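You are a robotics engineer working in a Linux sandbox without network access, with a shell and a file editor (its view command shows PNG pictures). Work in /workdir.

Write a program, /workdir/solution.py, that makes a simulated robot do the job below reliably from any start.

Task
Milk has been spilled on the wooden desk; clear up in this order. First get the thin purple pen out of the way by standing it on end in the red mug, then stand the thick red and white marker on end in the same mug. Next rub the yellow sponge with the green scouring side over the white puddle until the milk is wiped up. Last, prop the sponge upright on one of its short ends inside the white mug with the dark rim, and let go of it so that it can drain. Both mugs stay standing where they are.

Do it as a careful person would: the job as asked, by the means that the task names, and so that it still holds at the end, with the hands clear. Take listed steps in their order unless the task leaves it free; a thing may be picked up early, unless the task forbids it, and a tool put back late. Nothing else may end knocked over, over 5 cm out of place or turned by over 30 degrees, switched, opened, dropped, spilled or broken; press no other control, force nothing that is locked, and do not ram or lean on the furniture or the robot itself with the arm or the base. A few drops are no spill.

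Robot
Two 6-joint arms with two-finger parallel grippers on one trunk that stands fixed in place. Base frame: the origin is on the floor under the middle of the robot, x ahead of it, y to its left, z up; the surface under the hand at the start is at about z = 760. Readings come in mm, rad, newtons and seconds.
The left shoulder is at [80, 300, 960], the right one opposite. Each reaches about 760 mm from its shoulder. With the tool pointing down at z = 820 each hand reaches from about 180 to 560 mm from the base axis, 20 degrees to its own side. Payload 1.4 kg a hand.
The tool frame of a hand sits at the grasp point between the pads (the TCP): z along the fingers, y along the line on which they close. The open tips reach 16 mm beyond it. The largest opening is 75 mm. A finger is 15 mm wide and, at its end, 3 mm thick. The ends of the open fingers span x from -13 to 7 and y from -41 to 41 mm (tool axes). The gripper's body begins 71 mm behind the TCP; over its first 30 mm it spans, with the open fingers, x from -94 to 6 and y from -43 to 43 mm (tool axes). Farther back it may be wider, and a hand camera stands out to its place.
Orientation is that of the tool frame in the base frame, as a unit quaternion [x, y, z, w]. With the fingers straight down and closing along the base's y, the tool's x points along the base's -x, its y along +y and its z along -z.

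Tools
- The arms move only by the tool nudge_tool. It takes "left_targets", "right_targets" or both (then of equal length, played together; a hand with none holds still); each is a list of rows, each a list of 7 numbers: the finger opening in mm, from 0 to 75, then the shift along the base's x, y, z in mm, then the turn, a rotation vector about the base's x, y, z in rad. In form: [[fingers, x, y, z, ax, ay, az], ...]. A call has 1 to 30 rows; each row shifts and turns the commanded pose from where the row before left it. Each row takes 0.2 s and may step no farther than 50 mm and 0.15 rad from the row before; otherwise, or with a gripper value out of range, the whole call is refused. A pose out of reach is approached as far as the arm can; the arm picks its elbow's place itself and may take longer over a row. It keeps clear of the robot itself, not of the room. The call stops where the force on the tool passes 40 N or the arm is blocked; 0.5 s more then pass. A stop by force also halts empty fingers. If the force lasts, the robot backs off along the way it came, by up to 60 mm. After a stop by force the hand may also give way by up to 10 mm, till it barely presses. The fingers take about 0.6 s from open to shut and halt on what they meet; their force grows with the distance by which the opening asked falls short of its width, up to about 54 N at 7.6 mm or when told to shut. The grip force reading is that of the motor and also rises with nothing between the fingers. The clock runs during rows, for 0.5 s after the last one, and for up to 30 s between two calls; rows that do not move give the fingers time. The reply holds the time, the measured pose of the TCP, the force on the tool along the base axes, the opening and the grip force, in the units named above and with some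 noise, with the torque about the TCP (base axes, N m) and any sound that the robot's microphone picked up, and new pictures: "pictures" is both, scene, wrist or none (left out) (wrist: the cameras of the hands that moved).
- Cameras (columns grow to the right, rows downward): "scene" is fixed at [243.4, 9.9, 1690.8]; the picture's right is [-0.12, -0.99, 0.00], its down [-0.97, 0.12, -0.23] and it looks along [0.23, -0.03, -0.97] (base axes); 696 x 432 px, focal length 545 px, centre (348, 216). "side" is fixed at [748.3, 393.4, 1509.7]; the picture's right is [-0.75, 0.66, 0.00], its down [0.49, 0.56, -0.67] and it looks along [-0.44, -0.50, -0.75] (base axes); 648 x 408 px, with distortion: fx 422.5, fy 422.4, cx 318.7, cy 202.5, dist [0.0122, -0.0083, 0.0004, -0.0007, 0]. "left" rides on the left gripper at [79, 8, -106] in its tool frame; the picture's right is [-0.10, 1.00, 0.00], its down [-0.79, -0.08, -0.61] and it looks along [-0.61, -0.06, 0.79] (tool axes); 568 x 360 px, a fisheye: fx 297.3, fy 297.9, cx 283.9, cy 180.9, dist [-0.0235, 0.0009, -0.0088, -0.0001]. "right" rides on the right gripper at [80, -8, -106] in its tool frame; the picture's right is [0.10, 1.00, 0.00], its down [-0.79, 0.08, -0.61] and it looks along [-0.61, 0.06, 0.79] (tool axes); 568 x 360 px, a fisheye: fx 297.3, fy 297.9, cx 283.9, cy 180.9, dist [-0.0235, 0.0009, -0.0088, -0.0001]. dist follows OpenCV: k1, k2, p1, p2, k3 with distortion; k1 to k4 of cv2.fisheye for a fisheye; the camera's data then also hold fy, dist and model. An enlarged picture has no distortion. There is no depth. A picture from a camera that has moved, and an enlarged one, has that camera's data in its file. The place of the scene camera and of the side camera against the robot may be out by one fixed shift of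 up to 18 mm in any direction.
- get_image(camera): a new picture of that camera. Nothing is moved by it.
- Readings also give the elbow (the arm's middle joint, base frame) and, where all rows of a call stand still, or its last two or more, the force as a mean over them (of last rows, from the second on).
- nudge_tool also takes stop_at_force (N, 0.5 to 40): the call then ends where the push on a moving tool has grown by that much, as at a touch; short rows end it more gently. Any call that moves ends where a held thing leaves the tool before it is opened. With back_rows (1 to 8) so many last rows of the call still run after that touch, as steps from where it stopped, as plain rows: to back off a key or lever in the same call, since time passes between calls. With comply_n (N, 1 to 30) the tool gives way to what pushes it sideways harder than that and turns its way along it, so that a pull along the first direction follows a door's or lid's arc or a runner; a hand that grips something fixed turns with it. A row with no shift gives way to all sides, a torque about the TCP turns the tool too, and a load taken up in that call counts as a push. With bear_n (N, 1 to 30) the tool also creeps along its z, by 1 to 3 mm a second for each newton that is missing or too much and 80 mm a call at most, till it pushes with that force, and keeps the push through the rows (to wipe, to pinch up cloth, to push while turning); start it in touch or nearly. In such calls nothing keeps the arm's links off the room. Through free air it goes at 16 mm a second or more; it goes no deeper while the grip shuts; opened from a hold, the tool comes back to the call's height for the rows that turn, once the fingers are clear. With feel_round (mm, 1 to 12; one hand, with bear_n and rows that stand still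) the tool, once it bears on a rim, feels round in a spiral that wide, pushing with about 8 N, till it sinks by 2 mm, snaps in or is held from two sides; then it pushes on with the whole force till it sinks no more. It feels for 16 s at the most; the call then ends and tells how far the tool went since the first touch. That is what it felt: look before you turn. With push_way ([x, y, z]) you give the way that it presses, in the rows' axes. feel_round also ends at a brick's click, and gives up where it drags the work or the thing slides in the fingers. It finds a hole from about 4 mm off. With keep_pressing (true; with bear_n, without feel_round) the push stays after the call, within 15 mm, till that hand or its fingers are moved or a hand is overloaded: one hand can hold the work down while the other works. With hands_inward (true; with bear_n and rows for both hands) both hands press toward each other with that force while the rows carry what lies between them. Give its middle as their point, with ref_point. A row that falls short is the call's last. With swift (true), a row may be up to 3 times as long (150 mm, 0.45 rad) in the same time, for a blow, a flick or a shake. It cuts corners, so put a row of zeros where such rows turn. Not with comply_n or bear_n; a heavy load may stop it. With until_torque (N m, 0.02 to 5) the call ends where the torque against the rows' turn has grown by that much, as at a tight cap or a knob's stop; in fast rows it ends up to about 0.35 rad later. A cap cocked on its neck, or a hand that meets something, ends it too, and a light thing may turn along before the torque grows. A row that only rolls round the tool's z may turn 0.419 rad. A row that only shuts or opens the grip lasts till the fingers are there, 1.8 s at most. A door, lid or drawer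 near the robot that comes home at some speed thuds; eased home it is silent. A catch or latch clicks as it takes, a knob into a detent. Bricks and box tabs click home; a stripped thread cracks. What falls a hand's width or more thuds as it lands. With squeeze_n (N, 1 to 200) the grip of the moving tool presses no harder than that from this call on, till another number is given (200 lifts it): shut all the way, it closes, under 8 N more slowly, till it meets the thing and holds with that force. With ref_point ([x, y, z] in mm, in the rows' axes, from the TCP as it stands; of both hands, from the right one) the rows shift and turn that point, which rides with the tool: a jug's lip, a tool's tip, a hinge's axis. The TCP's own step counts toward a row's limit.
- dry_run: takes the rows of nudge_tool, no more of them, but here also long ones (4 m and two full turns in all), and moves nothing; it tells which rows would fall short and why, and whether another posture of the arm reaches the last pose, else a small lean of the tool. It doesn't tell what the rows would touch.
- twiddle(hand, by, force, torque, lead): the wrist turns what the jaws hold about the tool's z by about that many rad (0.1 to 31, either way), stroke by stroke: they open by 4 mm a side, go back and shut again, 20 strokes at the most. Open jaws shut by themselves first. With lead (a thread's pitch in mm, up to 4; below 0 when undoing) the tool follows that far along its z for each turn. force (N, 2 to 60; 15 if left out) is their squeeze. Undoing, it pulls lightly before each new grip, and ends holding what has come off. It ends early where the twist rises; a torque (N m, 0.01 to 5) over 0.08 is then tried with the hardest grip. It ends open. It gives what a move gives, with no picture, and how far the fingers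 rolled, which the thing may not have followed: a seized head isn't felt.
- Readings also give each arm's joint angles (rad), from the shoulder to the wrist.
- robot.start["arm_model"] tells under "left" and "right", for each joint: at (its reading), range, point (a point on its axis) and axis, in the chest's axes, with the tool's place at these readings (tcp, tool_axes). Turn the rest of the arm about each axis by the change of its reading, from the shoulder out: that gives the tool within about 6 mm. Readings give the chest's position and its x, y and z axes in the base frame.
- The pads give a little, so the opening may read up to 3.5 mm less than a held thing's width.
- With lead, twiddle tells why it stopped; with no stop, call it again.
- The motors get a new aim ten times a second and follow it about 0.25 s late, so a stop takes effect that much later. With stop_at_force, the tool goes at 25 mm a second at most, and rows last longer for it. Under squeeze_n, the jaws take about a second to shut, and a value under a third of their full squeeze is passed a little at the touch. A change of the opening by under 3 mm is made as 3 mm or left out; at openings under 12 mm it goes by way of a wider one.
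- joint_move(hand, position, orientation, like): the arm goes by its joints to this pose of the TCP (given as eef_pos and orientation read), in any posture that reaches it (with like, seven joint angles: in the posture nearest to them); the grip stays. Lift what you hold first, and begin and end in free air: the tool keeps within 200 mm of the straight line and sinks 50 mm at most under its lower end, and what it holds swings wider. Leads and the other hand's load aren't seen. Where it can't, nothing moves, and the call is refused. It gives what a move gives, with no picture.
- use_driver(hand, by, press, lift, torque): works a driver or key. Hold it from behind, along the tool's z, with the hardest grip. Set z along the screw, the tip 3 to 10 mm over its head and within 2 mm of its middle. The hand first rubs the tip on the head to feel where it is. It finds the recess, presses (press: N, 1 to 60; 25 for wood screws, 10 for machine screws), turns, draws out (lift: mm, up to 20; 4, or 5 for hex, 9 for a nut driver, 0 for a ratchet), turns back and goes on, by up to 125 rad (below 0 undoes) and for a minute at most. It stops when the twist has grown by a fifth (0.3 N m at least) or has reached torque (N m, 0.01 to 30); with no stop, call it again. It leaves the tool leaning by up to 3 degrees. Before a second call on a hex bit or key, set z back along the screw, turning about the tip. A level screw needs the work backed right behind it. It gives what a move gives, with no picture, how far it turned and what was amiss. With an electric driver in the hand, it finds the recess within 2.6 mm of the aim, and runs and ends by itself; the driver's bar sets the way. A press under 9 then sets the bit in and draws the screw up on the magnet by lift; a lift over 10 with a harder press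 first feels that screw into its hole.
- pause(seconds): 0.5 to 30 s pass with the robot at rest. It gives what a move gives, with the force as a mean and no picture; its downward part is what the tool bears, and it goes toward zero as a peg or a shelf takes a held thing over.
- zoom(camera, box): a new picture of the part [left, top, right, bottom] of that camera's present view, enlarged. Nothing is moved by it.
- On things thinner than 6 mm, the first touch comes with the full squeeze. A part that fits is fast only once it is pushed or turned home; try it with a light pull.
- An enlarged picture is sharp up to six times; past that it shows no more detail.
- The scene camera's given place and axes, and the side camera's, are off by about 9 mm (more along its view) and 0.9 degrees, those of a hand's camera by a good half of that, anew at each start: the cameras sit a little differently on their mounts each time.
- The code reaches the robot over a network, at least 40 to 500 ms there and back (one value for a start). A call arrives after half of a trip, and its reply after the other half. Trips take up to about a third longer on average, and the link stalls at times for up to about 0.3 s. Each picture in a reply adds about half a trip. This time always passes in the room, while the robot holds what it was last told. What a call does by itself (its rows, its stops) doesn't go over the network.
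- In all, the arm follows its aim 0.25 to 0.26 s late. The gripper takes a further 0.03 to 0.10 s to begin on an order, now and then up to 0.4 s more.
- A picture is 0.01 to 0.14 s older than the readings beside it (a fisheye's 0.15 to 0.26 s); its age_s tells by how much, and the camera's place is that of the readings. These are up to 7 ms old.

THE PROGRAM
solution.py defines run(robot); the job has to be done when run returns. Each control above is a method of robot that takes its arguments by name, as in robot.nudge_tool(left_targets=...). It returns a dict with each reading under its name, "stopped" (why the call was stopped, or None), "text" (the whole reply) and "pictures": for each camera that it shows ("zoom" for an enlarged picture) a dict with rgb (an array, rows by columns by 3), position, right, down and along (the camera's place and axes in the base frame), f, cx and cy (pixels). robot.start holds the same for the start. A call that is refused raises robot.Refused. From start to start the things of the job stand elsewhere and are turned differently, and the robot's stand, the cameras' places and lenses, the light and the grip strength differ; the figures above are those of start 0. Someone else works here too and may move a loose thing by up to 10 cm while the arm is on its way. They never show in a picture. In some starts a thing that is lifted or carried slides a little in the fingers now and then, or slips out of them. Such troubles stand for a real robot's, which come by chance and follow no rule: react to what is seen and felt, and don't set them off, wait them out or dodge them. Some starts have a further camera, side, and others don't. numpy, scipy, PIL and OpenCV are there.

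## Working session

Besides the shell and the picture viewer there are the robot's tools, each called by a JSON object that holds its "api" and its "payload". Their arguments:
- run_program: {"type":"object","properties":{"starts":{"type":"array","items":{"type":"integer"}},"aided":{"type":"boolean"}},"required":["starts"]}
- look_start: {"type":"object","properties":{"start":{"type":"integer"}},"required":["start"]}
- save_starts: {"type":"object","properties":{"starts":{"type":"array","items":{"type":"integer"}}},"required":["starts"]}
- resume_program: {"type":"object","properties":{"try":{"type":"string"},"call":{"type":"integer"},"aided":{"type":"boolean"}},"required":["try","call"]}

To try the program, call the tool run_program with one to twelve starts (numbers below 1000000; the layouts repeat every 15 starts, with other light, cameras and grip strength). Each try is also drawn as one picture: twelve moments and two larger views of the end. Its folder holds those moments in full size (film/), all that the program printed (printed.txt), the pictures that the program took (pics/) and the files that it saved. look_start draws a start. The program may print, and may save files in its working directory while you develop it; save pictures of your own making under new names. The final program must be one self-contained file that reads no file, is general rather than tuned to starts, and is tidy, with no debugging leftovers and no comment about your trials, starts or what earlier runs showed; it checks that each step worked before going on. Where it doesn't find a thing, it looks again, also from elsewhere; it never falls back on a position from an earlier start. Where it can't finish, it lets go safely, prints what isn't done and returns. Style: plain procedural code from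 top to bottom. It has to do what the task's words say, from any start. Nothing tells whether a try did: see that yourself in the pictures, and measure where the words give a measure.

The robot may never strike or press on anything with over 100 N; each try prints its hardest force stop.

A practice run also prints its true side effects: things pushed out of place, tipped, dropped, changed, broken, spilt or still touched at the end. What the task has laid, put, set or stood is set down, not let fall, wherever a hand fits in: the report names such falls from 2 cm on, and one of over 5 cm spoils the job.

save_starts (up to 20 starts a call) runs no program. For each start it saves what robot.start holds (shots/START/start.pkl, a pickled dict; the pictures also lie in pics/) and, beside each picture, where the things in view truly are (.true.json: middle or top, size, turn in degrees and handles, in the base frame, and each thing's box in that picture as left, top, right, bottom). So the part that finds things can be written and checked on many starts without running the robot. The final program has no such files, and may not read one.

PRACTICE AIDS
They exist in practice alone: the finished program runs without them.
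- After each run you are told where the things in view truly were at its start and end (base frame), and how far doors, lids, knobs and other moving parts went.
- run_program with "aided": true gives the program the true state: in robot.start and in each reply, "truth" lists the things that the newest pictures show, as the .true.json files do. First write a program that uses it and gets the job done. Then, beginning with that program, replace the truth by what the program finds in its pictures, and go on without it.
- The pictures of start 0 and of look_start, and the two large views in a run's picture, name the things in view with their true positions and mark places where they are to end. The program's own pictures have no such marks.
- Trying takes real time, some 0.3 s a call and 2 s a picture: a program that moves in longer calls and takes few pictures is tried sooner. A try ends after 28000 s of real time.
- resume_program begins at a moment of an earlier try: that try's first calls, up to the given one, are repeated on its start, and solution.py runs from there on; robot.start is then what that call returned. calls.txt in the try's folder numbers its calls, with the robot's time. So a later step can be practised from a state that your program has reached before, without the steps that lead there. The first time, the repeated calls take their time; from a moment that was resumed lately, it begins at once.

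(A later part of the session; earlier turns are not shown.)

View /workdir/tmp/starts022.png

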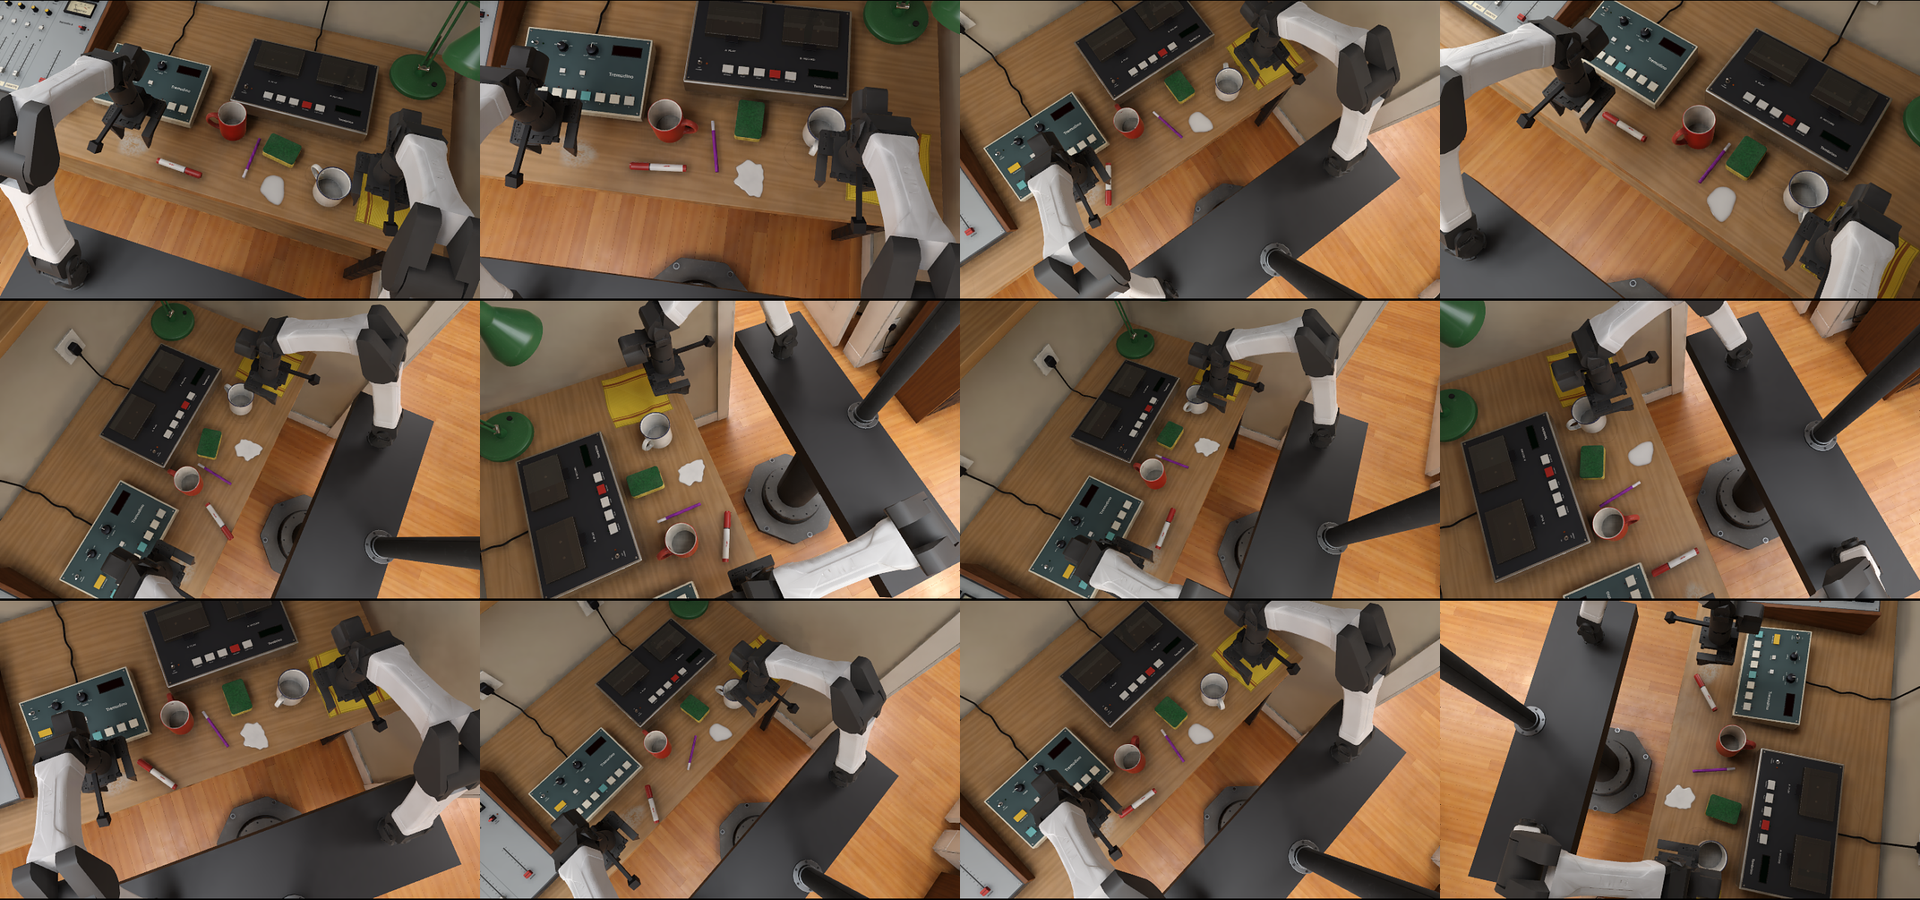

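View /workdir/tmp/p104.png

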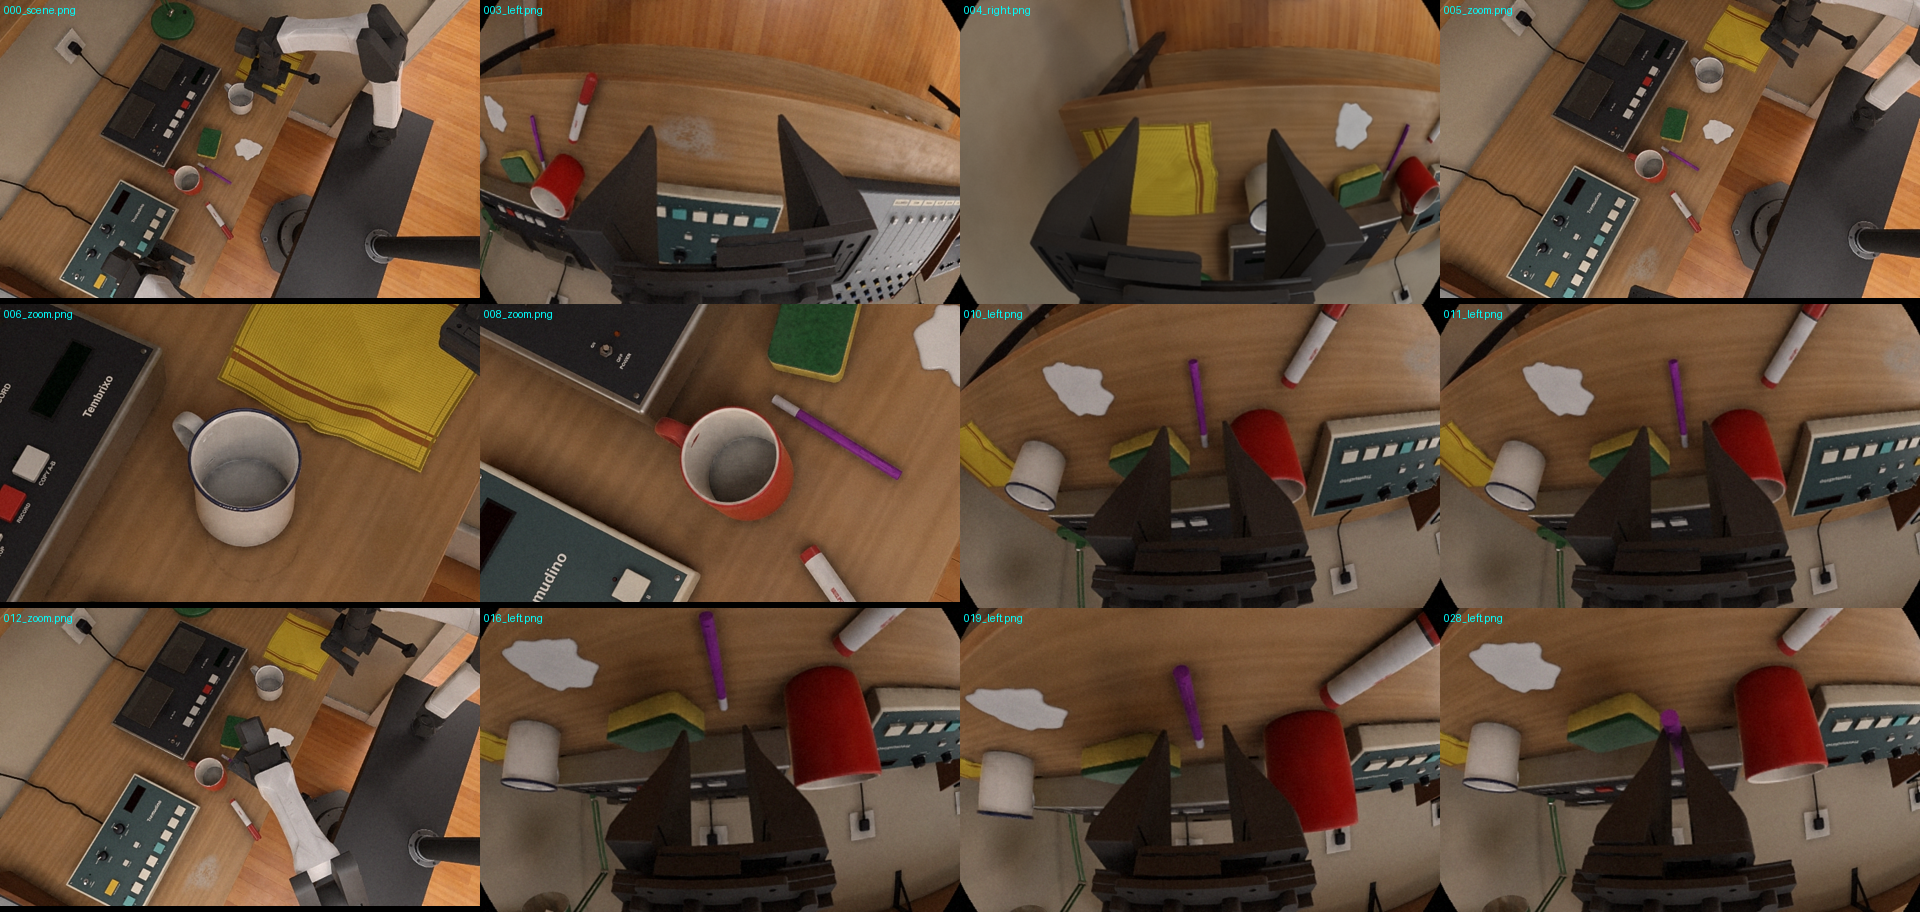

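View /workdir/tmp/p108.png

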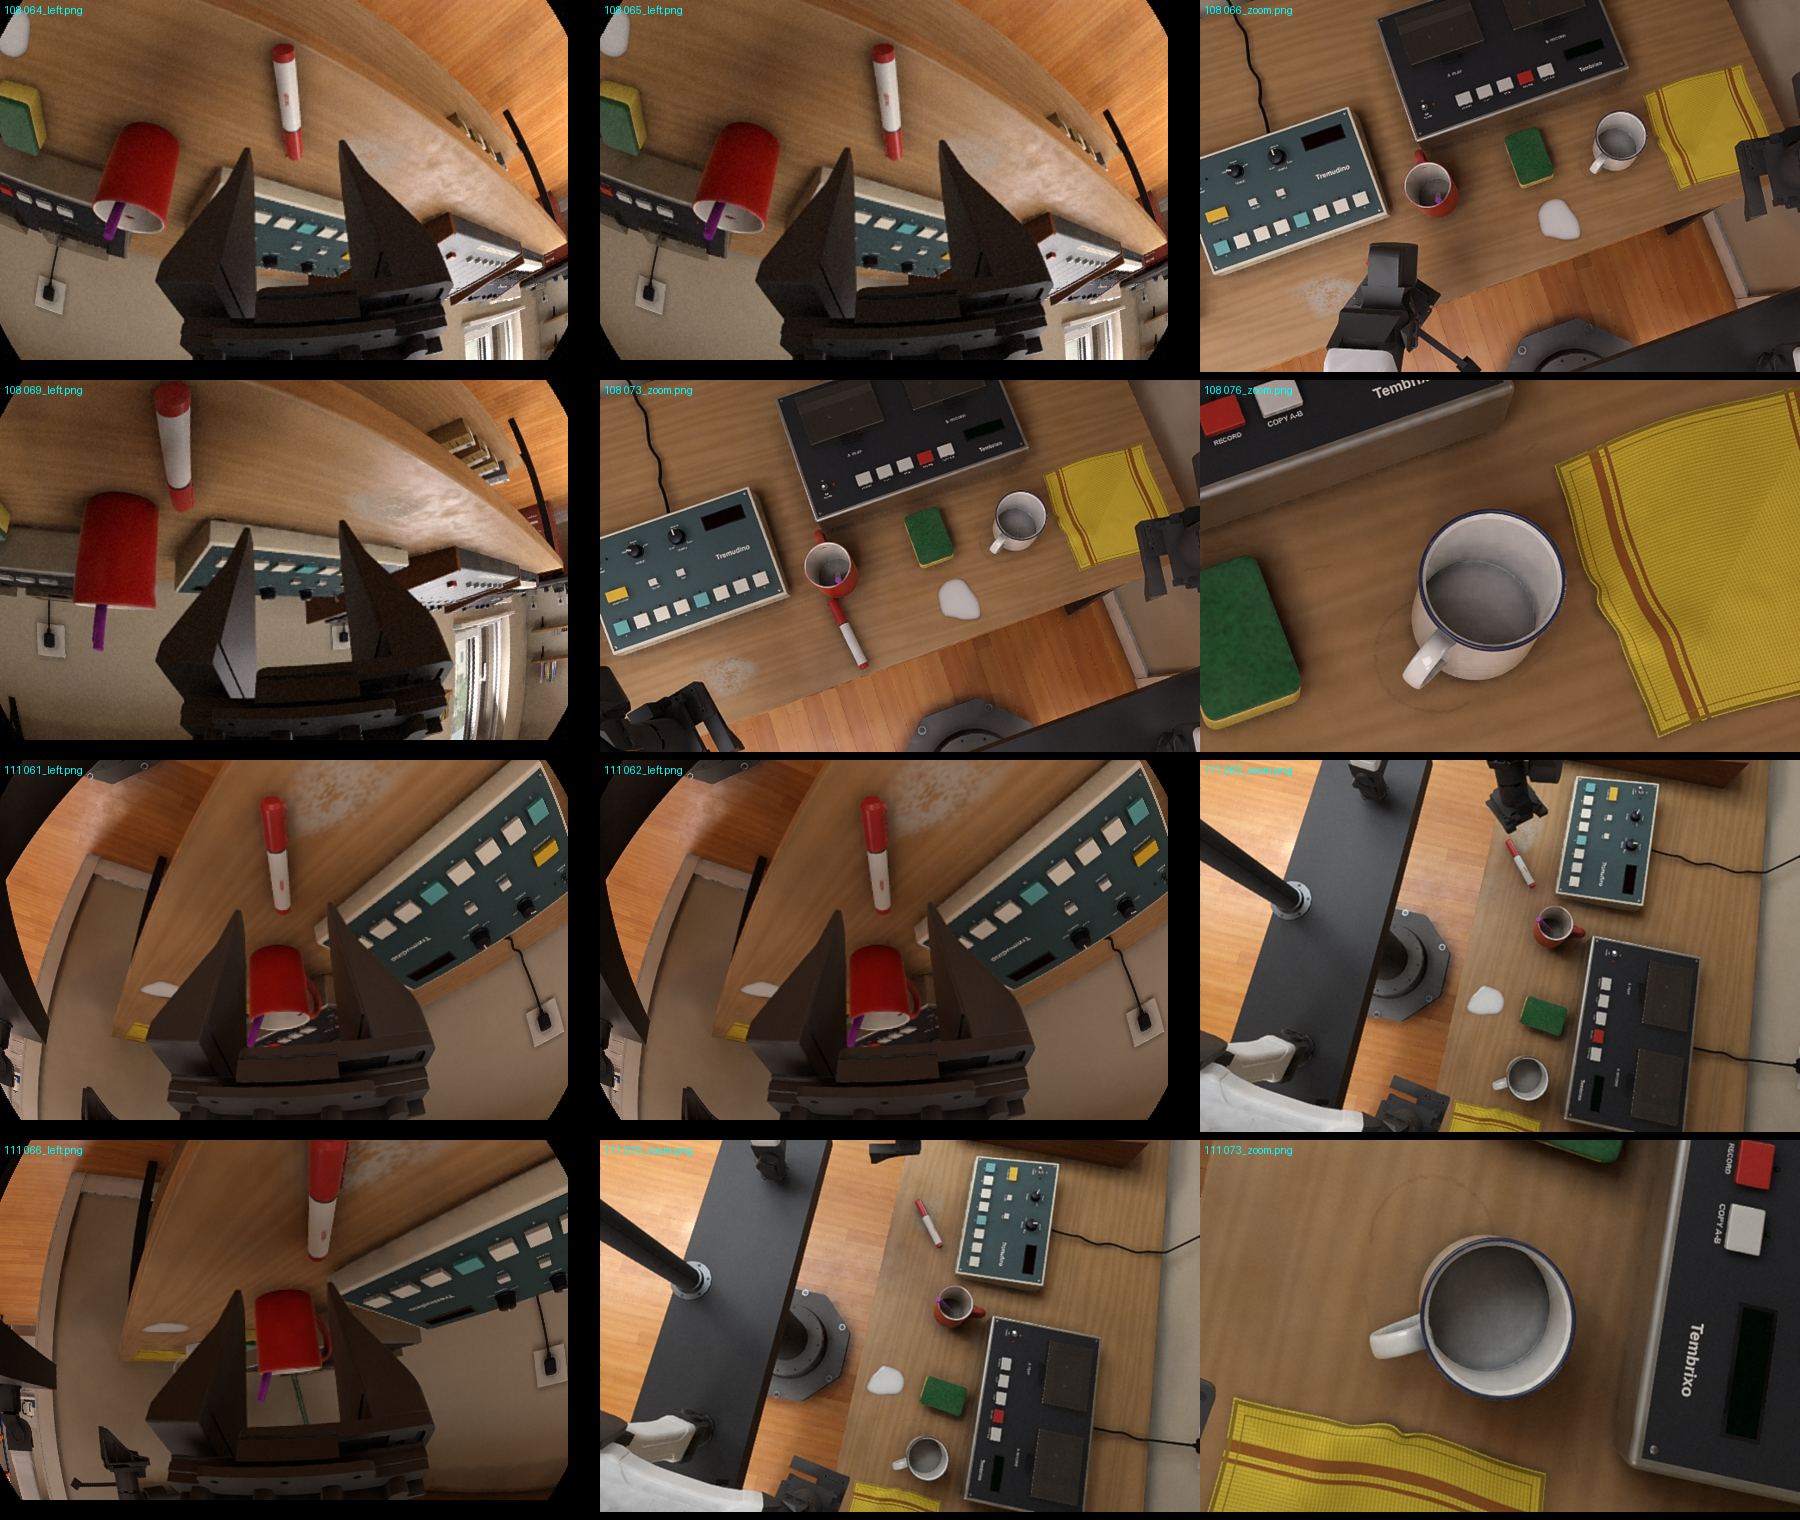

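View /workdir/tmp/p105.png

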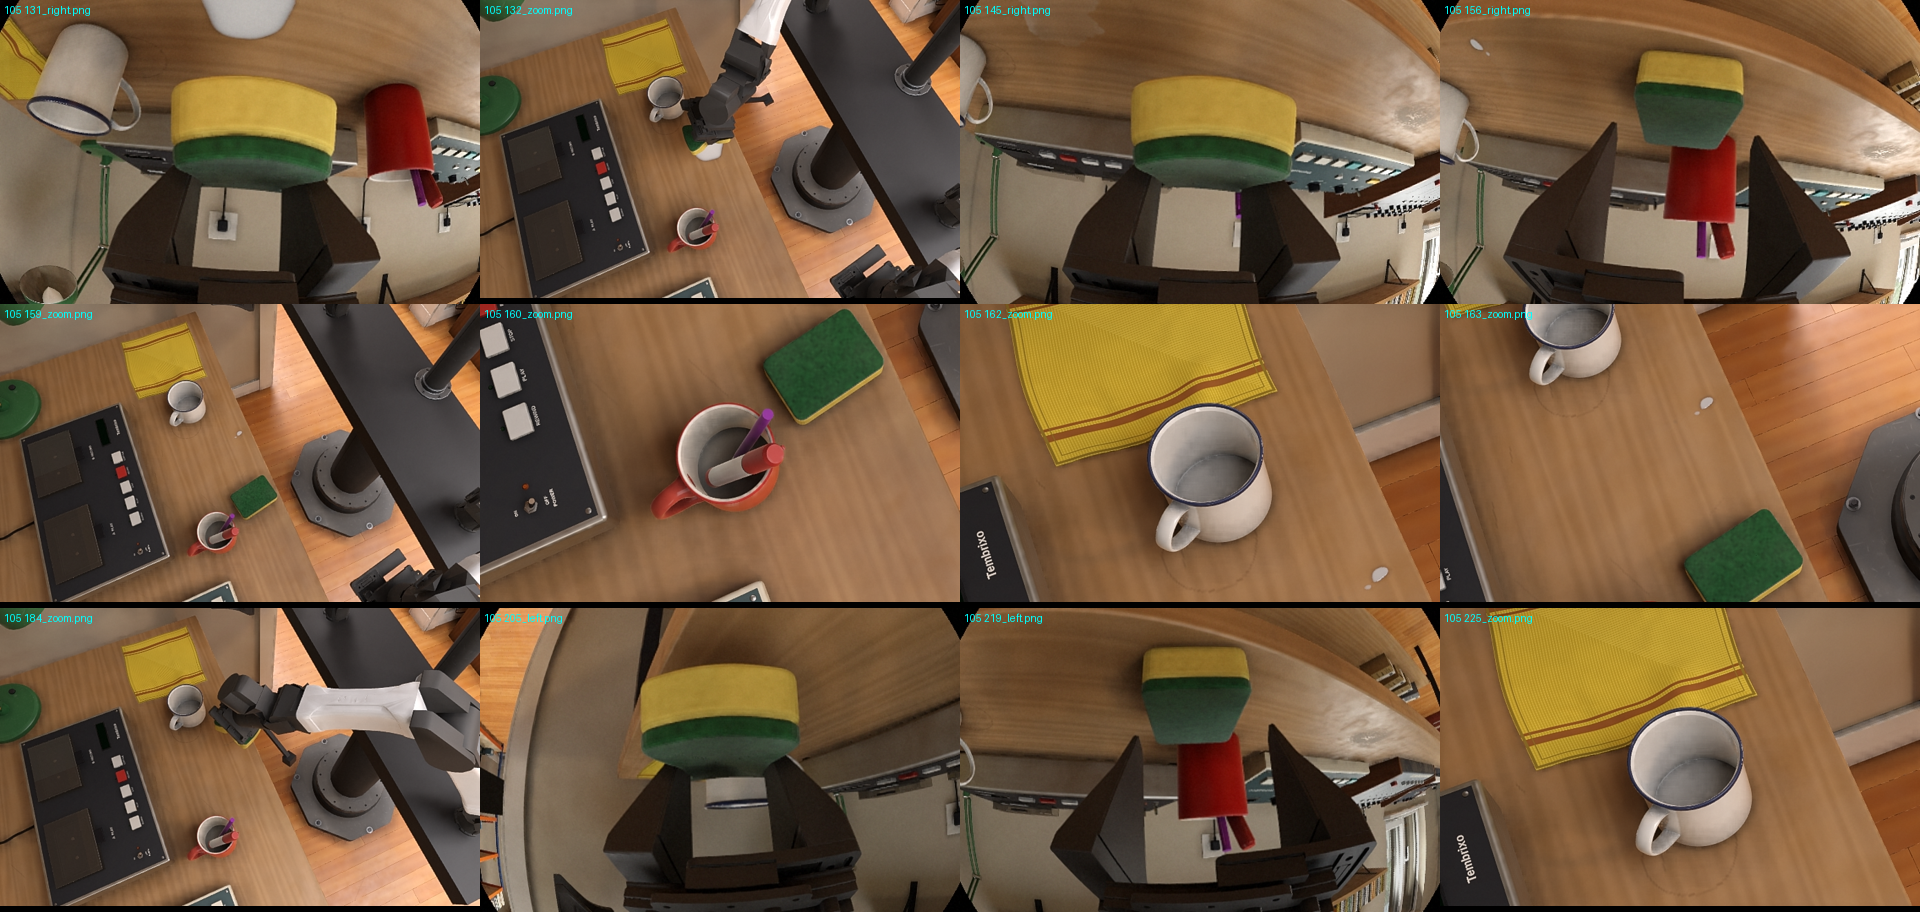

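{"api": "run_program", "payload": {"starts": [112,113,114,217,218,219,322,323,324,431,537,642]}}

```text
start 112: the program ran to its end; ended at 261 s after 195 calls; force stops 0; side effects: none; picture: runs/023_start112/film.png
truly, at the start (base frame, mm): pen middle [495.0, -20.0, 765.0], turned 0.0 degrees; mug middle [514.0, 65.0, 807.0], turned -150.0 degrees; marker pen middle [367.0, 180.0, 769.0], turned 100.0 degrees; sponge middle [540.0, -110.0, 776.0]; enamel mug middle [463.0, -268.0, 800.0], turned -64.0 degrees; step five button middle [563.0, 302.0, 800.0], slid to -0.0 (shut 0.0, open 3.0); step six button middle [563.0, 266.0, 800.0], slid to -0.0 (shut 0.0, open 3.0); step four button middle [563.0, 338.0, 800.0], slid to -0.0 (shut 0.0, open 3.0); step seven button middle [563.0, 230.0, 800.0], slid to -0.0 (shut 0.0, open 3.0); step three button middle [563.0, 374.0, 800.0], slid to -0.0 (shut 0.0, open 3.0); dust cloth middle [487.0, -446.0, 761.0], its own corners [[383.0, -546.0, 761.0], [581.0, -550.0, 762.0], [585.0, -352.0, 762.0], [391.0, -347.0, 762.0]], 100% lying open; step eight button middle [563.0, 194.0, 800.0], slid to -0.0 (shut 0.0, open 3.0); step two button middle [563.0, 410.0, 800.0], slid to -0.0 (shut 0.0, open 3.0); tap tempo button middle [619.0, 320.0, 808.0], slid to -0.0 (shut 0.0, open 3.0); step one button middle [563.0, 446.0, 800.0], slid to -0.0 (shut 0.0, open 3.0); pattern clear button middle [619.0, 370.0, 808.0], slid to -0.0 (shut 0.0, open 3.0)
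truly, at the end (base frame, mm): pen middle [565.0, 110.0, 823.0], turned -15.0 degrees; mug middle [556.0, 93.0, 807.0], turned -150.0 degrees; marker pen middle [554.0, 95.0, 832.0], turned 148.0 degrees; sponge middle [456.0, -252.0, 811.0]; enamel mug middle [463.0, -268.0, 800.0], turned -64.0 degrees; dust cloth middle [487.0, -446.0, 761.0], its own corners [[383.0, -546.0, 761.0], [581.0, -550.0, 762.0], [585.0, -352.0, 762.0], [391.0, -347.0, 762.0]], 100% lying open; step four button middle [563.0, 338.0, 800.0], slid to -0.0 (shut 0.0, open 3.0); step three button middle [563.0, 374.0, 800.0], slid to -0.0 (shut 0.0, open 3.0); step five button middle [563.0, 302.0, 800.0], slid to -0.0 (shut 0.0, open 3.0); step two button middle [563.0, 410.0, 800.0], slid to -0.0 (shut 0.0, open 3.0); step six button middle [563.0, 266.0, 800.0], slid to -0.0 (shut 0.0, open 3.0); step one button middle [563.0, 446.0, 800.0], slid to -0.0 (shut 0.0, open 3.0); step seven button middle [563.0, 230.0, 800.0], slid to -0.0 (shut 0.0, open 3.0); step eight button middle [563.0, 194.0, 800.0], slid to -0.0 (shut 0.0, open 3.0); pattern clear button middle [619.0, 370.0, 808.0], slid to -0.0 (shut 0.0, open 3.0); tap tempo button middle [619.0, 320.0, 808.0], slid to -0.0 (shut 0.0, open 3.0)
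truly, parts that move: step five button slides from 0 (shut) to 3 (open) mm: -0 at the start, -0 to -0 on the way, -0 at the end; step six button slides from 0 (shut) to 3 (open) mm: -0 at the start, -0 to -0 on the way, -0 at the end; step four button slides from 0 (shut) to 3 (open) mm: -0 at the start, -0 to -0 on the way, -0 at the end; step seven button slides from 0 (shut) to 3 (open) mm: -0 at the start, -0 to -0 on the way, -0 at the end; step three button slides from 0 (shut) to 3 (open) mm: -0 at the start, -0 to -0 on the way, -0 at the end; step eight button slides from 0 (shut) to 3 (open) mm: -0 at the start, -0 to -0 on the way, -0 at the end; step two button slides from 0 (shut) to 3 (open) mm: -0 at the start, -0 to -0 on the way, -0 at the end; tap tempo button slides from 0 (shut) to 3 (open) mm: -0 at the start, -0 to -0 on the way, -0 at the end

start 113: the program ran to its end; ended at 241 s after 188 calls; force stops 0; side effects: none; picture: runs/023_start113/film.png
truly, at the start (base frame, mm): pen middle [525.0, -49.0, 765.0], turned 5.0 degrees; mug middle [598.0, 20.0, 807.0], turned 0.0 degrees; marker pen middle [440.0, 179.0, 769.0], turned -56.0 degrees; sponge middle [581.0, -144.0, 776.0]; enamel mug middle [515.0, -312.0, 800.0], turned 17.0 degrees; step four button middle [613.0, 288.0, 800.0], slid to -0.0 (shut 0.0, open 3.0); step three button middle [613.0, 324.0, 800.0], slid to -0.0 (shut 0.0, open 3.0); step five button middle [613.0, 252.0, 800.0], slid to -0.0 (shut 0.0, open 3.0); step two button middle [613.0, 360.0, 800.0], slid to -0.0 (shut 0.0, open 3.0); step six button middle [613.0, 216.0, 800.0], slid to -0.0 (shut 0.0, open 3.0); step one button middle [613.0, 396.0, 800.0], slid to -0.0 (shut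 0.0, open 3.0); step seven button middle [613.0, 180.0, 800.0], slid to -0.0 (shut 0.0, open 3.0); dust cloth middle [537.0, -496.0, 761.0], its own corners [[433.0, -596.0, 761.0], [631.0, -600.0, 762.0], [635.0, -402.0, 762.0], [441.0, -397.0, 762.0]], 100% lying open; step eight button middle [613.0, 144.0, 800.0], slid to -0.0 (shut 0.0, open 3.0); pattern clear button middle [669.0, 320.0, 808.0], slid to -0.0 (shut 0.0, open 3.0); tap tempo button middle [669.0, 270.0, 808.0], slid to -0.0 (shut 0.0, open 3.0)
truly, at the end (base frame, mm): pen middle [561.0, 23.0, 829.0], turned -9.0 degrees; mug middle [598.0, 20.0, 807.0], turned 0.0 degrees; marker pen middle [577.0, 29.0, 828.0], turned -47.0 degrees; sponge middle [500.0, -316.0, 811.0]; enamel mug middle [513.0, -312.0, 800.0], turned 15.0 degrees; dust cloth middle [537.0, -496.0, 761.0], its own corners [[433.0, -596.0, 761.0], [631.0, -600.0, 762.0], [635.0, -402.0, 762.0], [441.0, -397.0, 762.0]], 100% lying open; step two button middle [613.0, 360.0, 800.0], slid to -0.0 (shut 0.0, open 3.0); step three button middle [613.0, 324.0, 800.0], slid to -0.0 (shut 0.0, open 3.0); step one button middle [613.0, 396.0, 800.0], slid to -0.0 (shut 0.0, open 3.0); step four button middle [613.0, 288.0, 800.0], slid to -0.0 (shut 0.0, open 3.0); step five button middle [613.0, 252.0, 800.0], slid to -0.0 (shut 0.0, open 3.0); step six button middle [613.0, 216.0, 800.0], slid to -0.0 (shut 0.0, open 3.0); master fader middle [576.0, 580.0, 817.0], slid to -0.0 (shut 0.0, open 110.0); step seven button middle [613.0, 180.0, 800.0], slid to -0.0 (shut 0.0, open 3.0); pattern clear button middle [669.0, 320.0, 808.0], slid to -0.0 (shut 0.0, open 3.0); drum machine start button middle [669.0, 385.0, 808.0], slid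 to -0.0 (shut 0.0, open 3.0)
truly, parts that move: step four button slides from 0 (shut) to 3 (open) mm: -0 at the start, -0 to -0 on the way, -0 at the end; step three button slides from 0 (shut) to 3 (open) mm: -0 at the start, -0 to -0 on the way, -0 at the end; step five button slides from 0 (shut) to 3 (open) mm: -0 at the start, -0 to -0 on the way, -0 at the end; step two button slides from 0 (shut) to 3 (open) mm: -0 at the start, -0 to -0 on the way, -0 at the end; step six button slides from 0 (shut) to 3 (open) mm: -0 at the start, -0 to -0 on the way, -0 at the end; step one button slides from 0 (shut) to 3 (open) mm: -0 at the start, -0 to -0 on the way, -0 at the end; step seven button slides from 0 (shut) to 3 (open) mm: -0 at the start, -0 to -0 on the way, -0 at the end; step eight button slides from 0 (shut) to 3 (open) mm: -0 at the start, -0 to -0 on the way, -0 at the end

start 114: the program ran to its end; ended at 400 s after 239 calls; force stops 1, the hardest at 40 N; side effects: none; picture: runs/023_start114/film.png
truly, at the start (base frame, mm): pen middle [515.0, 43.0, 765.0], turned 3.0 degrees; mug middle [548.0, 120.0, 807.0], turned 0.0 degrees; marker pen middle [438.0, 250.0, 769.0], turned 134.0 degrees; sponge middle [540.0, -60.0, 776.0]; enamel mug middle [542.0, -180.0, 800.0], turned -170.0 degrees; dust cloth middle [487.0, -396.0, 761.0], its own corners [[383.0, -496.0, 761.0], [581.0, -500.0, 762.0], [585.0, -302.0, 762.0], [391.0, -297.0, 762.0]], 100% lying open; step six button middle [563.0, 316.0, 800.0], slid to -0.0 (shut 0.0, open 3.0); step seven button middle [563.0, 280.0, 800.0], slid to -0.0 (shut 0.0, open 3.0); step five button middle [563.0, 352.0, 800.0], slid to -0.0 (shut 0.0, open 3.0);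 step eight button middle [563.0, 244.0, 800.0], slid to -0.0 (shut 0.0, open 3.0); step four button middle [563.0, 388.0, 800.0], slid to -0.0 (shut 0.0, open 3.0); step three button middle [563.0, 424.0, 800.0], slid to -0.0 (shut 0.0, open 3.0); tap tempo button middle [619.0, 370.0, 808.0], slid to -0.0 (shut 0.0, open 3.0); step two button middle [563.0, 460.0, 800.0], slid to -0.0 (shut 0.0, open 3.0); pattern clear button middle [619.0, 420.0, 808.0], slid to -0.0 (shut 0.0, open 3.0); drum machine middle [625.0, 370.0, 790.0], turned -90.0 degrees
truly, at the end (base frame, mm): pen middle [511.0, 116.0, 829.0], turned 0.0 degrees; mug middle [548.0, 120.0, 807.0], turned 0.0 degrees; marker pen middle [528.0, 144.0, 834.0], turned -78.0 degrees; sponge middle [558.0, -178.0, 811.0]; enamel mug middle [540.0, -181.0, 800.0], turned -175.0 degrees; dust cloth middle [487.0, -396.0, 761.0], its own corners [[383.0, -496.0, 761.0], [581.0, -500.0, 762.0], [585.0, -302.0, 762.0], [391.0, -297.0, 762.0]], 100% lying open; step five button middle [563.0, 352.0, 800.0], slid to -0.0 (shut 0.0, open 3.0); step six button middle [563.0, 316.0, 800.0], slid to -0.0 (shut 0.0, open 3.0); step four button middle [563.0, 388.0, 800.0], slid to -0.0 (shut 0.0, open 3.0); step seven button middle [563.0, 280.0, 800.0], slid to -0.0 (shut 0.0, open 3.0); step three button middle [563.0, 424.0, 800.0], slid to -0.0 (shut 0.0, open 3.0); step eight button middle [563.0, 244.0, 800.0], slid to -0.0 (shut 0.0, open 3.0); step two button middle [563.0, 460.0, 800.0], slid to -0.0 (shut 0.0, open 3.0); step one button middle [563.0, 496.0, 800.0], slid to -0.0 (shut 0.0, open 3.0); tap tempo button middle [619.0, 370.0, 808.0], slid to -0.0 (shut 0.0, open 3.0); pattern clear button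 middle [619.0, 420.0, 808.0], slid to -0.0 (shut 0.0, open 3.0)
truly, parts that move: step six button slides from 0 (shut) to 3 (open) mm: -0 at the start, -0 to -0 on the way, -0 at the end; step seven button slides from 0 (shut) to 3 (open) mm: -0 at the start, -0 to -0 on the way, -0 at the end; step five button slides from 0 (shut) to 3 (open) mm: -0 at the start, -0 to -0 on the way, -0 at the end; step eight button slides from 0 (shut) to 3 (open) mm: -0 at the start, -0 to -0 on the way, -0 at the end; step four button slides from 0 (shut) to 3 (open) mm: -0 at the start, -0 to -0 on the way, -0 at the end; step three button slides from 0 (shut) to 3 (open) mm: -0 at the start, -0 to -0 on the way, -0 at the end; tap tempo button slides from 0 (shut) to 3 (open) mm: -0 at the start, -0 to -0 on the way, -0 at the end; step two button slides from 0 (shut) to 3 (open) mm: -0 at the start, -0 to -0 on the way, -0 at the end
Setback: the right hand was stopped: stopped in row 3 (right hand): the force on the tool passed its limit at 40 N (the readings are from after the stop); the commanded pose is now the measured one

start 217: the program ran to its end; ended at 282 s after 188 calls; force stops 0; side effects: none; picture: runs/023_start217/film.png
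truly, at the start (base frame, mm): pen middle [495.0, -20.0, 765.0], turned 0.0 degrees; mug middle [514.0, 65.0, 807.0], turned -150.0 degrees; marker pen middle [367.0, 180.0, 769.0], turned 100.0 degrees; sponge middle [540.0, -110.0, 776.0]; enamel mug middle [463.0, -268.0, 800.0], turned -64.0 degrees; step five button middle [563.0, 302.0, 800.0], slid to -0.0 (shut 0.0, open 3.0); step six button middle [563.0, 266.0, 800.0], slid to -0.0 (shut 0.0, open 3.0); step four button middle [563.0, 338.0, 800.0], slid to -0.0 (shut 0.0, open 3.0); step seven button middle [563.0, 230.0, 800.0], slid to -0.0 (shut 0.0, open 3.0); step three button middle [563.0, 374.0, 800.0], slid to -0.0 (shut 0.0, open 3.0); dust cloth middle [487.0, -446.0, 761.0], its own corners [[383.0, -546.0, 761.0], [581.0, -550.0, 762.0], [585.0, -352.0, 762.0], [391.0, -347.0, 762.0]], 100% lying open; step eight button middle [563.0, 194.0, 800.0], slid to -0.0 (shut 0.0, open 3.0); step two button middle [563.0, 410.0, 800.0], slid to -0.0 (shut 0.0, open 3.0); tap tempo button middle [619.0, 320.0, 808.0], slid to -0.0 (shut 0.0, open 3.0); step one button middle [563.0, 446.0, 800.0], slid to -0.0 (shut 0.0, open 3.0); pattern clear button middle [619.0, 370.0, 808.0], slid to -0.0 (shut 0.0, open 3.0)
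truly, at the end (base frame, mm): pen middle [508.0, 72.0, 829.0], turned 0.0 degrees; mug middle [514.0, 65.0, 807.0], turned -150.0 degrees; marker pen middle [542.0, 74.0, 834.0], turned -84.0 degrees; sponge middle [458.0, -255.0, 811.0]; enamel mug middle [462.0, -268.0, 800.0], turned -64.0 degrees; dust cloth middle [487.0, -446.0, 761.0], its own corners [[383.0, -546.0, 761.0], [581.0, -550.0, 762.0], [585.0, -352.0, 762.0], [391.0, -347.0, 762.0]], 100% lying open; step four button middle [563.0, 338.0, 800.0], slid to -0.0 (shut 0.0, open 3.0); step three button middle [563.0, 374.0, 800.0], slid to -0.0 (shut 0.0, open 3.0); step five button middle [563.0, 302.0, 800.0], slid to -0.0 (shut 0.0, open 3.0); step two button middle [563.0, 410.0, 800.0], slid to -0.0 (shut 0.0, open 3.0); step six button middle [563.0, 266.0, 800.0], slid to -0.0 (shut 0.0, open 3.0); step one button middle [563.0, 446.0, 800.0], slid to -0.0 (shut 0.0, open 3.0); step seven button middle [563.0, 230.0, 800.0], slid to -0.0 (shut 0.0, open 3.0); step eight button middle [563.0, 194.0, 800.0], slid to -0.0 (shut 0.0, open 3.0); pattern clear button middle [619.0, 370.0, 808.0], slid to -0.0 (shut 0.0, open 3.0); tap tempo button middle [619.0, 320.0, 808.0], slid to -0.0 (shut 0.0, open 3.0)
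truly, parts that move: step five button slides from 0 (shut) to 3 (open) mm: -0 at the start, -0 to -0 on the way, -0 at the end; step six button slides from 0 (shut) to 3 (open) mm: -0 at the start, -0 to -0 on the way, -0 at the end; step four button slides from 0 (shut) to 3 (open) mm: -0 at the start, -0 to -0 on the way, -0 at the end; step seven button slides from 0 (shut) to 3 (open) mm: -0 at the start, -0 to -0 on the way, -0 at the end; step three button slides from 0 (shut) to 3 (open) mm: -0 at the start, -0 to -0 on the way, -0 at the end; step eight button slides from 0 (shut) to 3 (open) mm: -0 at the start, -0 to -0 on the way, -0 at the end; step two button slides from 0 (shut) to 3 (open) mm: -0 at the start, -0 to -0 on the way, -0 at the end; tap tempo button slides from 0 (shut) to 3 (open) mm: -0 at the start, -0 to -0 on the way, -0 at the end

start 218: the program ran to its end; ended at 224 s after 190 calls; force stops 0; side effects: none; picture: runs/023_start218/film.png
truly, at the start (base frame, mm): pen middle [525.0, -49.0, 765.0], turned 5.0 degrees; mug middle [598.0, 20.0, 807.0], turned 0.0 degrees; marker pen middle [440.0, 179.0, 769.0], turned -56.0 degrees; sponge middle [581.0, -144.0, 776.0]; enamel mug middle [515.0, -312.0, 800.0], turned 17.0 degrees; step four button middle [613.0, 288.0, 800.0], slid to -0.0 (shut 0.0, open 3.0); step three button middle [613.0, 324.0, 800.0], slid to -0.0 (shut 0.0, open 3.0); step five button middle [613.0, 252.0, 800.0], slid to -0.0 (shut 0.0, open 3.0); step two button middle [613.0, 360.0, 800.0], slid to -0.0 (shut 0.0, open 3.0); step six button middle [613.0, 216.0, 800.0], slid to -0.0 (shut 0.0, open 3.0); step one button middle [613.0, 396.0, 800.0], slid to -0.0 (shut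 0.0, open 3.0); step seven button middle [613.0, 180.0, 800.0], slid to -0.0 (shut 0.0, open 3.0); dust cloth middle [537.0, -496.0, 761.0], its own corners [[433.0, -596.0, 761.0], [631.0, -600.0, 762.0], [635.0, -402.0, 762.0], [441.0, -397.0, 762.0]], 100% lying open; step eight button middle [613.0, 144.0, 800.0], slid to -0.0 (shut 0.0, open 3.0); pattern clear button middle [669.0, 320.0, 808.0], slid to -0.0 (shut 0.0, open 3.0); tap tempo button middle [669.0, 270.0, 808.0], slid to -0.0 (shut 0.0, open 3.0)
truly, at the end (base frame, mm): pen middle [524.0, 58.0, 830.0], turned -2.0 degrees; mug middle [562.0, 64.0, 807.0], turned -1.0 degrees; marker pen middle [530.0, 74.0, 833.0], turned 3.0 degrees; sponge middle [503.0, -316.0, 811.0]; enamel mug middle [515.0, -312.0, 800.0], turned 17.0 degrees; dust cloth middle [537.0, -496.0, 761.0], its own corners [[433.0, -596.0, 761.0], [631.0, -600.0, 762.0], [635.0, -402.0, 762.0], [441.0, -397.0, 762.0]], 100% lying open; step two button middle [613.0, 360.0, 800.0], slid to -0.0 (shut 0.0, open 3.0); step three button middle [613.0, 324.0, 800.0], slid to -0.0 (shut 0.0, open 3.0); step four button middle [613.0, 288.0, 800.0], slid to -0.0 (shut 0.0, open 3.0); step five button middle [613.0, 252.0, 800.0], slid to -0.0 (shut 0.0, open 3.0); step six button middle [613.0, 216.0, 800.0], slid to -0.0 (shut 0.0, open 3.0); step seven button middle [613.0, 180.0, 800.0], slid to -0.0 (shut 0.0, open 3.0); pattern clear button middle [669.0, 320.0, 808.0], slid to -0.0 (shut 0.0, open 3.0); drum machine start button middle [669.0, 385.0, 808.0], slid to -0.0 (shut 0.0, open 3.0); step eight button middle [613.0, 144.0, 800.0], slid to -0.0 (shut 0.0, open 3.0); tap tempo button middle [669.0, 270.0, 808.0], slid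 to -0.0 (shut 0.0, open 3.0)
truly, parts that move: step four button slides from 0 (shut) to 3 (open) mm: -0 at the start, -0 to -0 on the way, -0 at the end; step three button slides from 0 (shut) to 3 (open) mm: -0 at the start, -0 to -0 on the way, -0 at the end; step five button slides from 0 (shut) to 3 (open) mm: -0 at the start, -0 to -0 on the way, -0 at the end; step two button slides from 0 (shut) to 3 (open) mm: -0 at the start, -0 to -0 on the way, -0 at the end; step six button slides from 0 (shut) to 3 (open) mm: -0 at the start, -0 to -0 on the way, -0 at the end; step one button slides from 0 (shut) to 3 (open) mm: -0 at the start, -0 to -0 on the way, -0 at the end; step seven button slides from 0 (shut) to 3 (open) mm: -0 at the start, -0 to -0 on the way, -0 at the end; step eight button slides from 0 (shut) to 3 (open) mm: -0 at the start, -0 to -0 on the way, -0 at the end

start 219: the program ran to its end; ended at 234 s after 178 calls; force stops 0; side effects: none; picture: runs/023_start219/film.png
truly, at the start (base frame, mm): pen middle [515.0, 43.0, 765.0], turned 3.0 degrees; mug middle [548.0, 120.0, 807.0], turned 0.0 degrees; marker pen middle [438.0, 250.0, 769.0], turned 134.0 degrees; sponge middle [540.0, -60.0, 776.0]; enamel mug middle [542.0, -180.0, 800.0], turned -170.0 degrees; dust cloth middle [487.0, -396.0, 761.0], its own corners [[383.0, -496.0, 761.0], [581.0, -500.0, 762.0], [585.0, -302.0, 762.0], [391.0, -297.0, 762.0]], 100% lying open; step six button middle [563.0, 316.0, 800.0], slid to -0.0 (shut 0.0, open 3.0); step seven button middle [563.0, 280.0, 800.0], slid to -0.0 (shut 0.0, open 3.0); step five button middle [563.0, 352.0, 800.0], slid to -0.0 (shut 0.0, open 3.0); step eight button middle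 [563.0, 244.0, 800.0], slid to -0.0 (shut 0.0, open 3.0); step four button middle [563.0, 388.0, 800.0], slid to -0.0 (shut 0.0, open 3.0); step three button middle [563.0, 424.0, 800.0], slid to -0.0 (shut 0.0, open 3.0); tap tempo button middle [619.0, 370.0, 808.0], slid to -0.0 (shut 0.0, open 3.0); step two button middle [563.0, 460.0, 800.0], slid to -0.0 (shut 0.0, open 3.0); pattern clear button middle [619.0, 420.0, 808.0], slid to -0.0 (shut 0.0, open 3.0); drum machine middle [625.0, 370.0, 790.0], turned -90.0 degrees
truly, at the end (base frame, mm): pen middle [509.0, 122.0, 829.0], turned -11.0 degrees; mug middle [548.0, 120.0, 807.0], turned 0.0 degrees; marker pen middle [519.0, 113.0, 830.0], turned -164.0 degrees; sponge middle [416.0, -322.0, 778.0]; enamel mug middle [542.0, -180.0, 800.0], turned -170.0 degrees; dust cloth middle [487.0, -397.0, 761.0], its own corners [[384.0, -496.0, 761.0], [581.0, -502.0, 762.0], [587.0, -303.0, 762.0], [391.0, -298.0, 761.0]], 100% lying open; step five button middle [563.0, 352.0, 800.0], slid to -0.0 (shut 0.0, open 3.0); step six button middle [563.0, 316.0, 800.0], slid to -0.0 (shut 0.0, open 3.0); step four button middle [563.0, 388.0, 800.0], slid to -0.0 (shut 0.0, open 3.0); step seven button middle [563.0, 280.0, 800.0], slid to -0.0 (shut 0.0, open 3.0); step three button middle [563.0, 424.0, 800.0], slid to -0.0 (shut 0.0, open 3.0); step eight button middle [563.0, 244.0, 800.0], slid to -0.0 (shut 0.0, open 3.0); step two button middle [563.0, 460.0, 800.0], slid to -0.0 (shut 0.0, open 3.0); step one button middle [563.0, 496.0, 800.0], slid to -0.0 (shut 0.0, open 3.0); tap tempo button middle [619.0, 370.0, 808.0], slid to -0.0 (shut 0.0, open 3.0); pattern clear button middle [619.0, 420.0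, 808.0], slid to -0.0 (shut 0.0, open 3.0)
truly, parts that move: step six button slides from 0 (shut) to 3 (open) mm: -0 at the start, -0 to -0 on the way, -0 at the end; step seven button slides from 0 (shut) to 3 (open) mm: -0 at the start, -0 to -0 on the way, -0 at the end; step five button slides from 0 (shut) to 3 (open) mm: -0 at the start, -0 to -0 on the way, -0 at the end; step eight button slides from 0 (shut) to 3 (open) mm: -0 at the start, -0 to -0 on the way, -0 at the end; step four button slides from 0 (shut) to 3 (open) mm: -0 at the start, -0 to -0 on the way, -0 at the end; step three button slides from 0 (shut) to 3 (open) mm: -0 at the start, -0 to -0 on the way, -0 at the end; tap tempo button slides from 0 (shut) to 3 (open) mm: -0 at the start, -0 to -0 on the way, -0 at the end; step two button slides from 0 (shut) to 3 (open) mm: -0 at the start, -0 to -0 on the way, -0 at the end
Not all that is needed can be found.
Not done: stand the sponge in the white mug

start 322: the program ran to its end; ended at 266 s after 198 calls; force stops 0; side effects: none; picture: runs/023_start322/film.png
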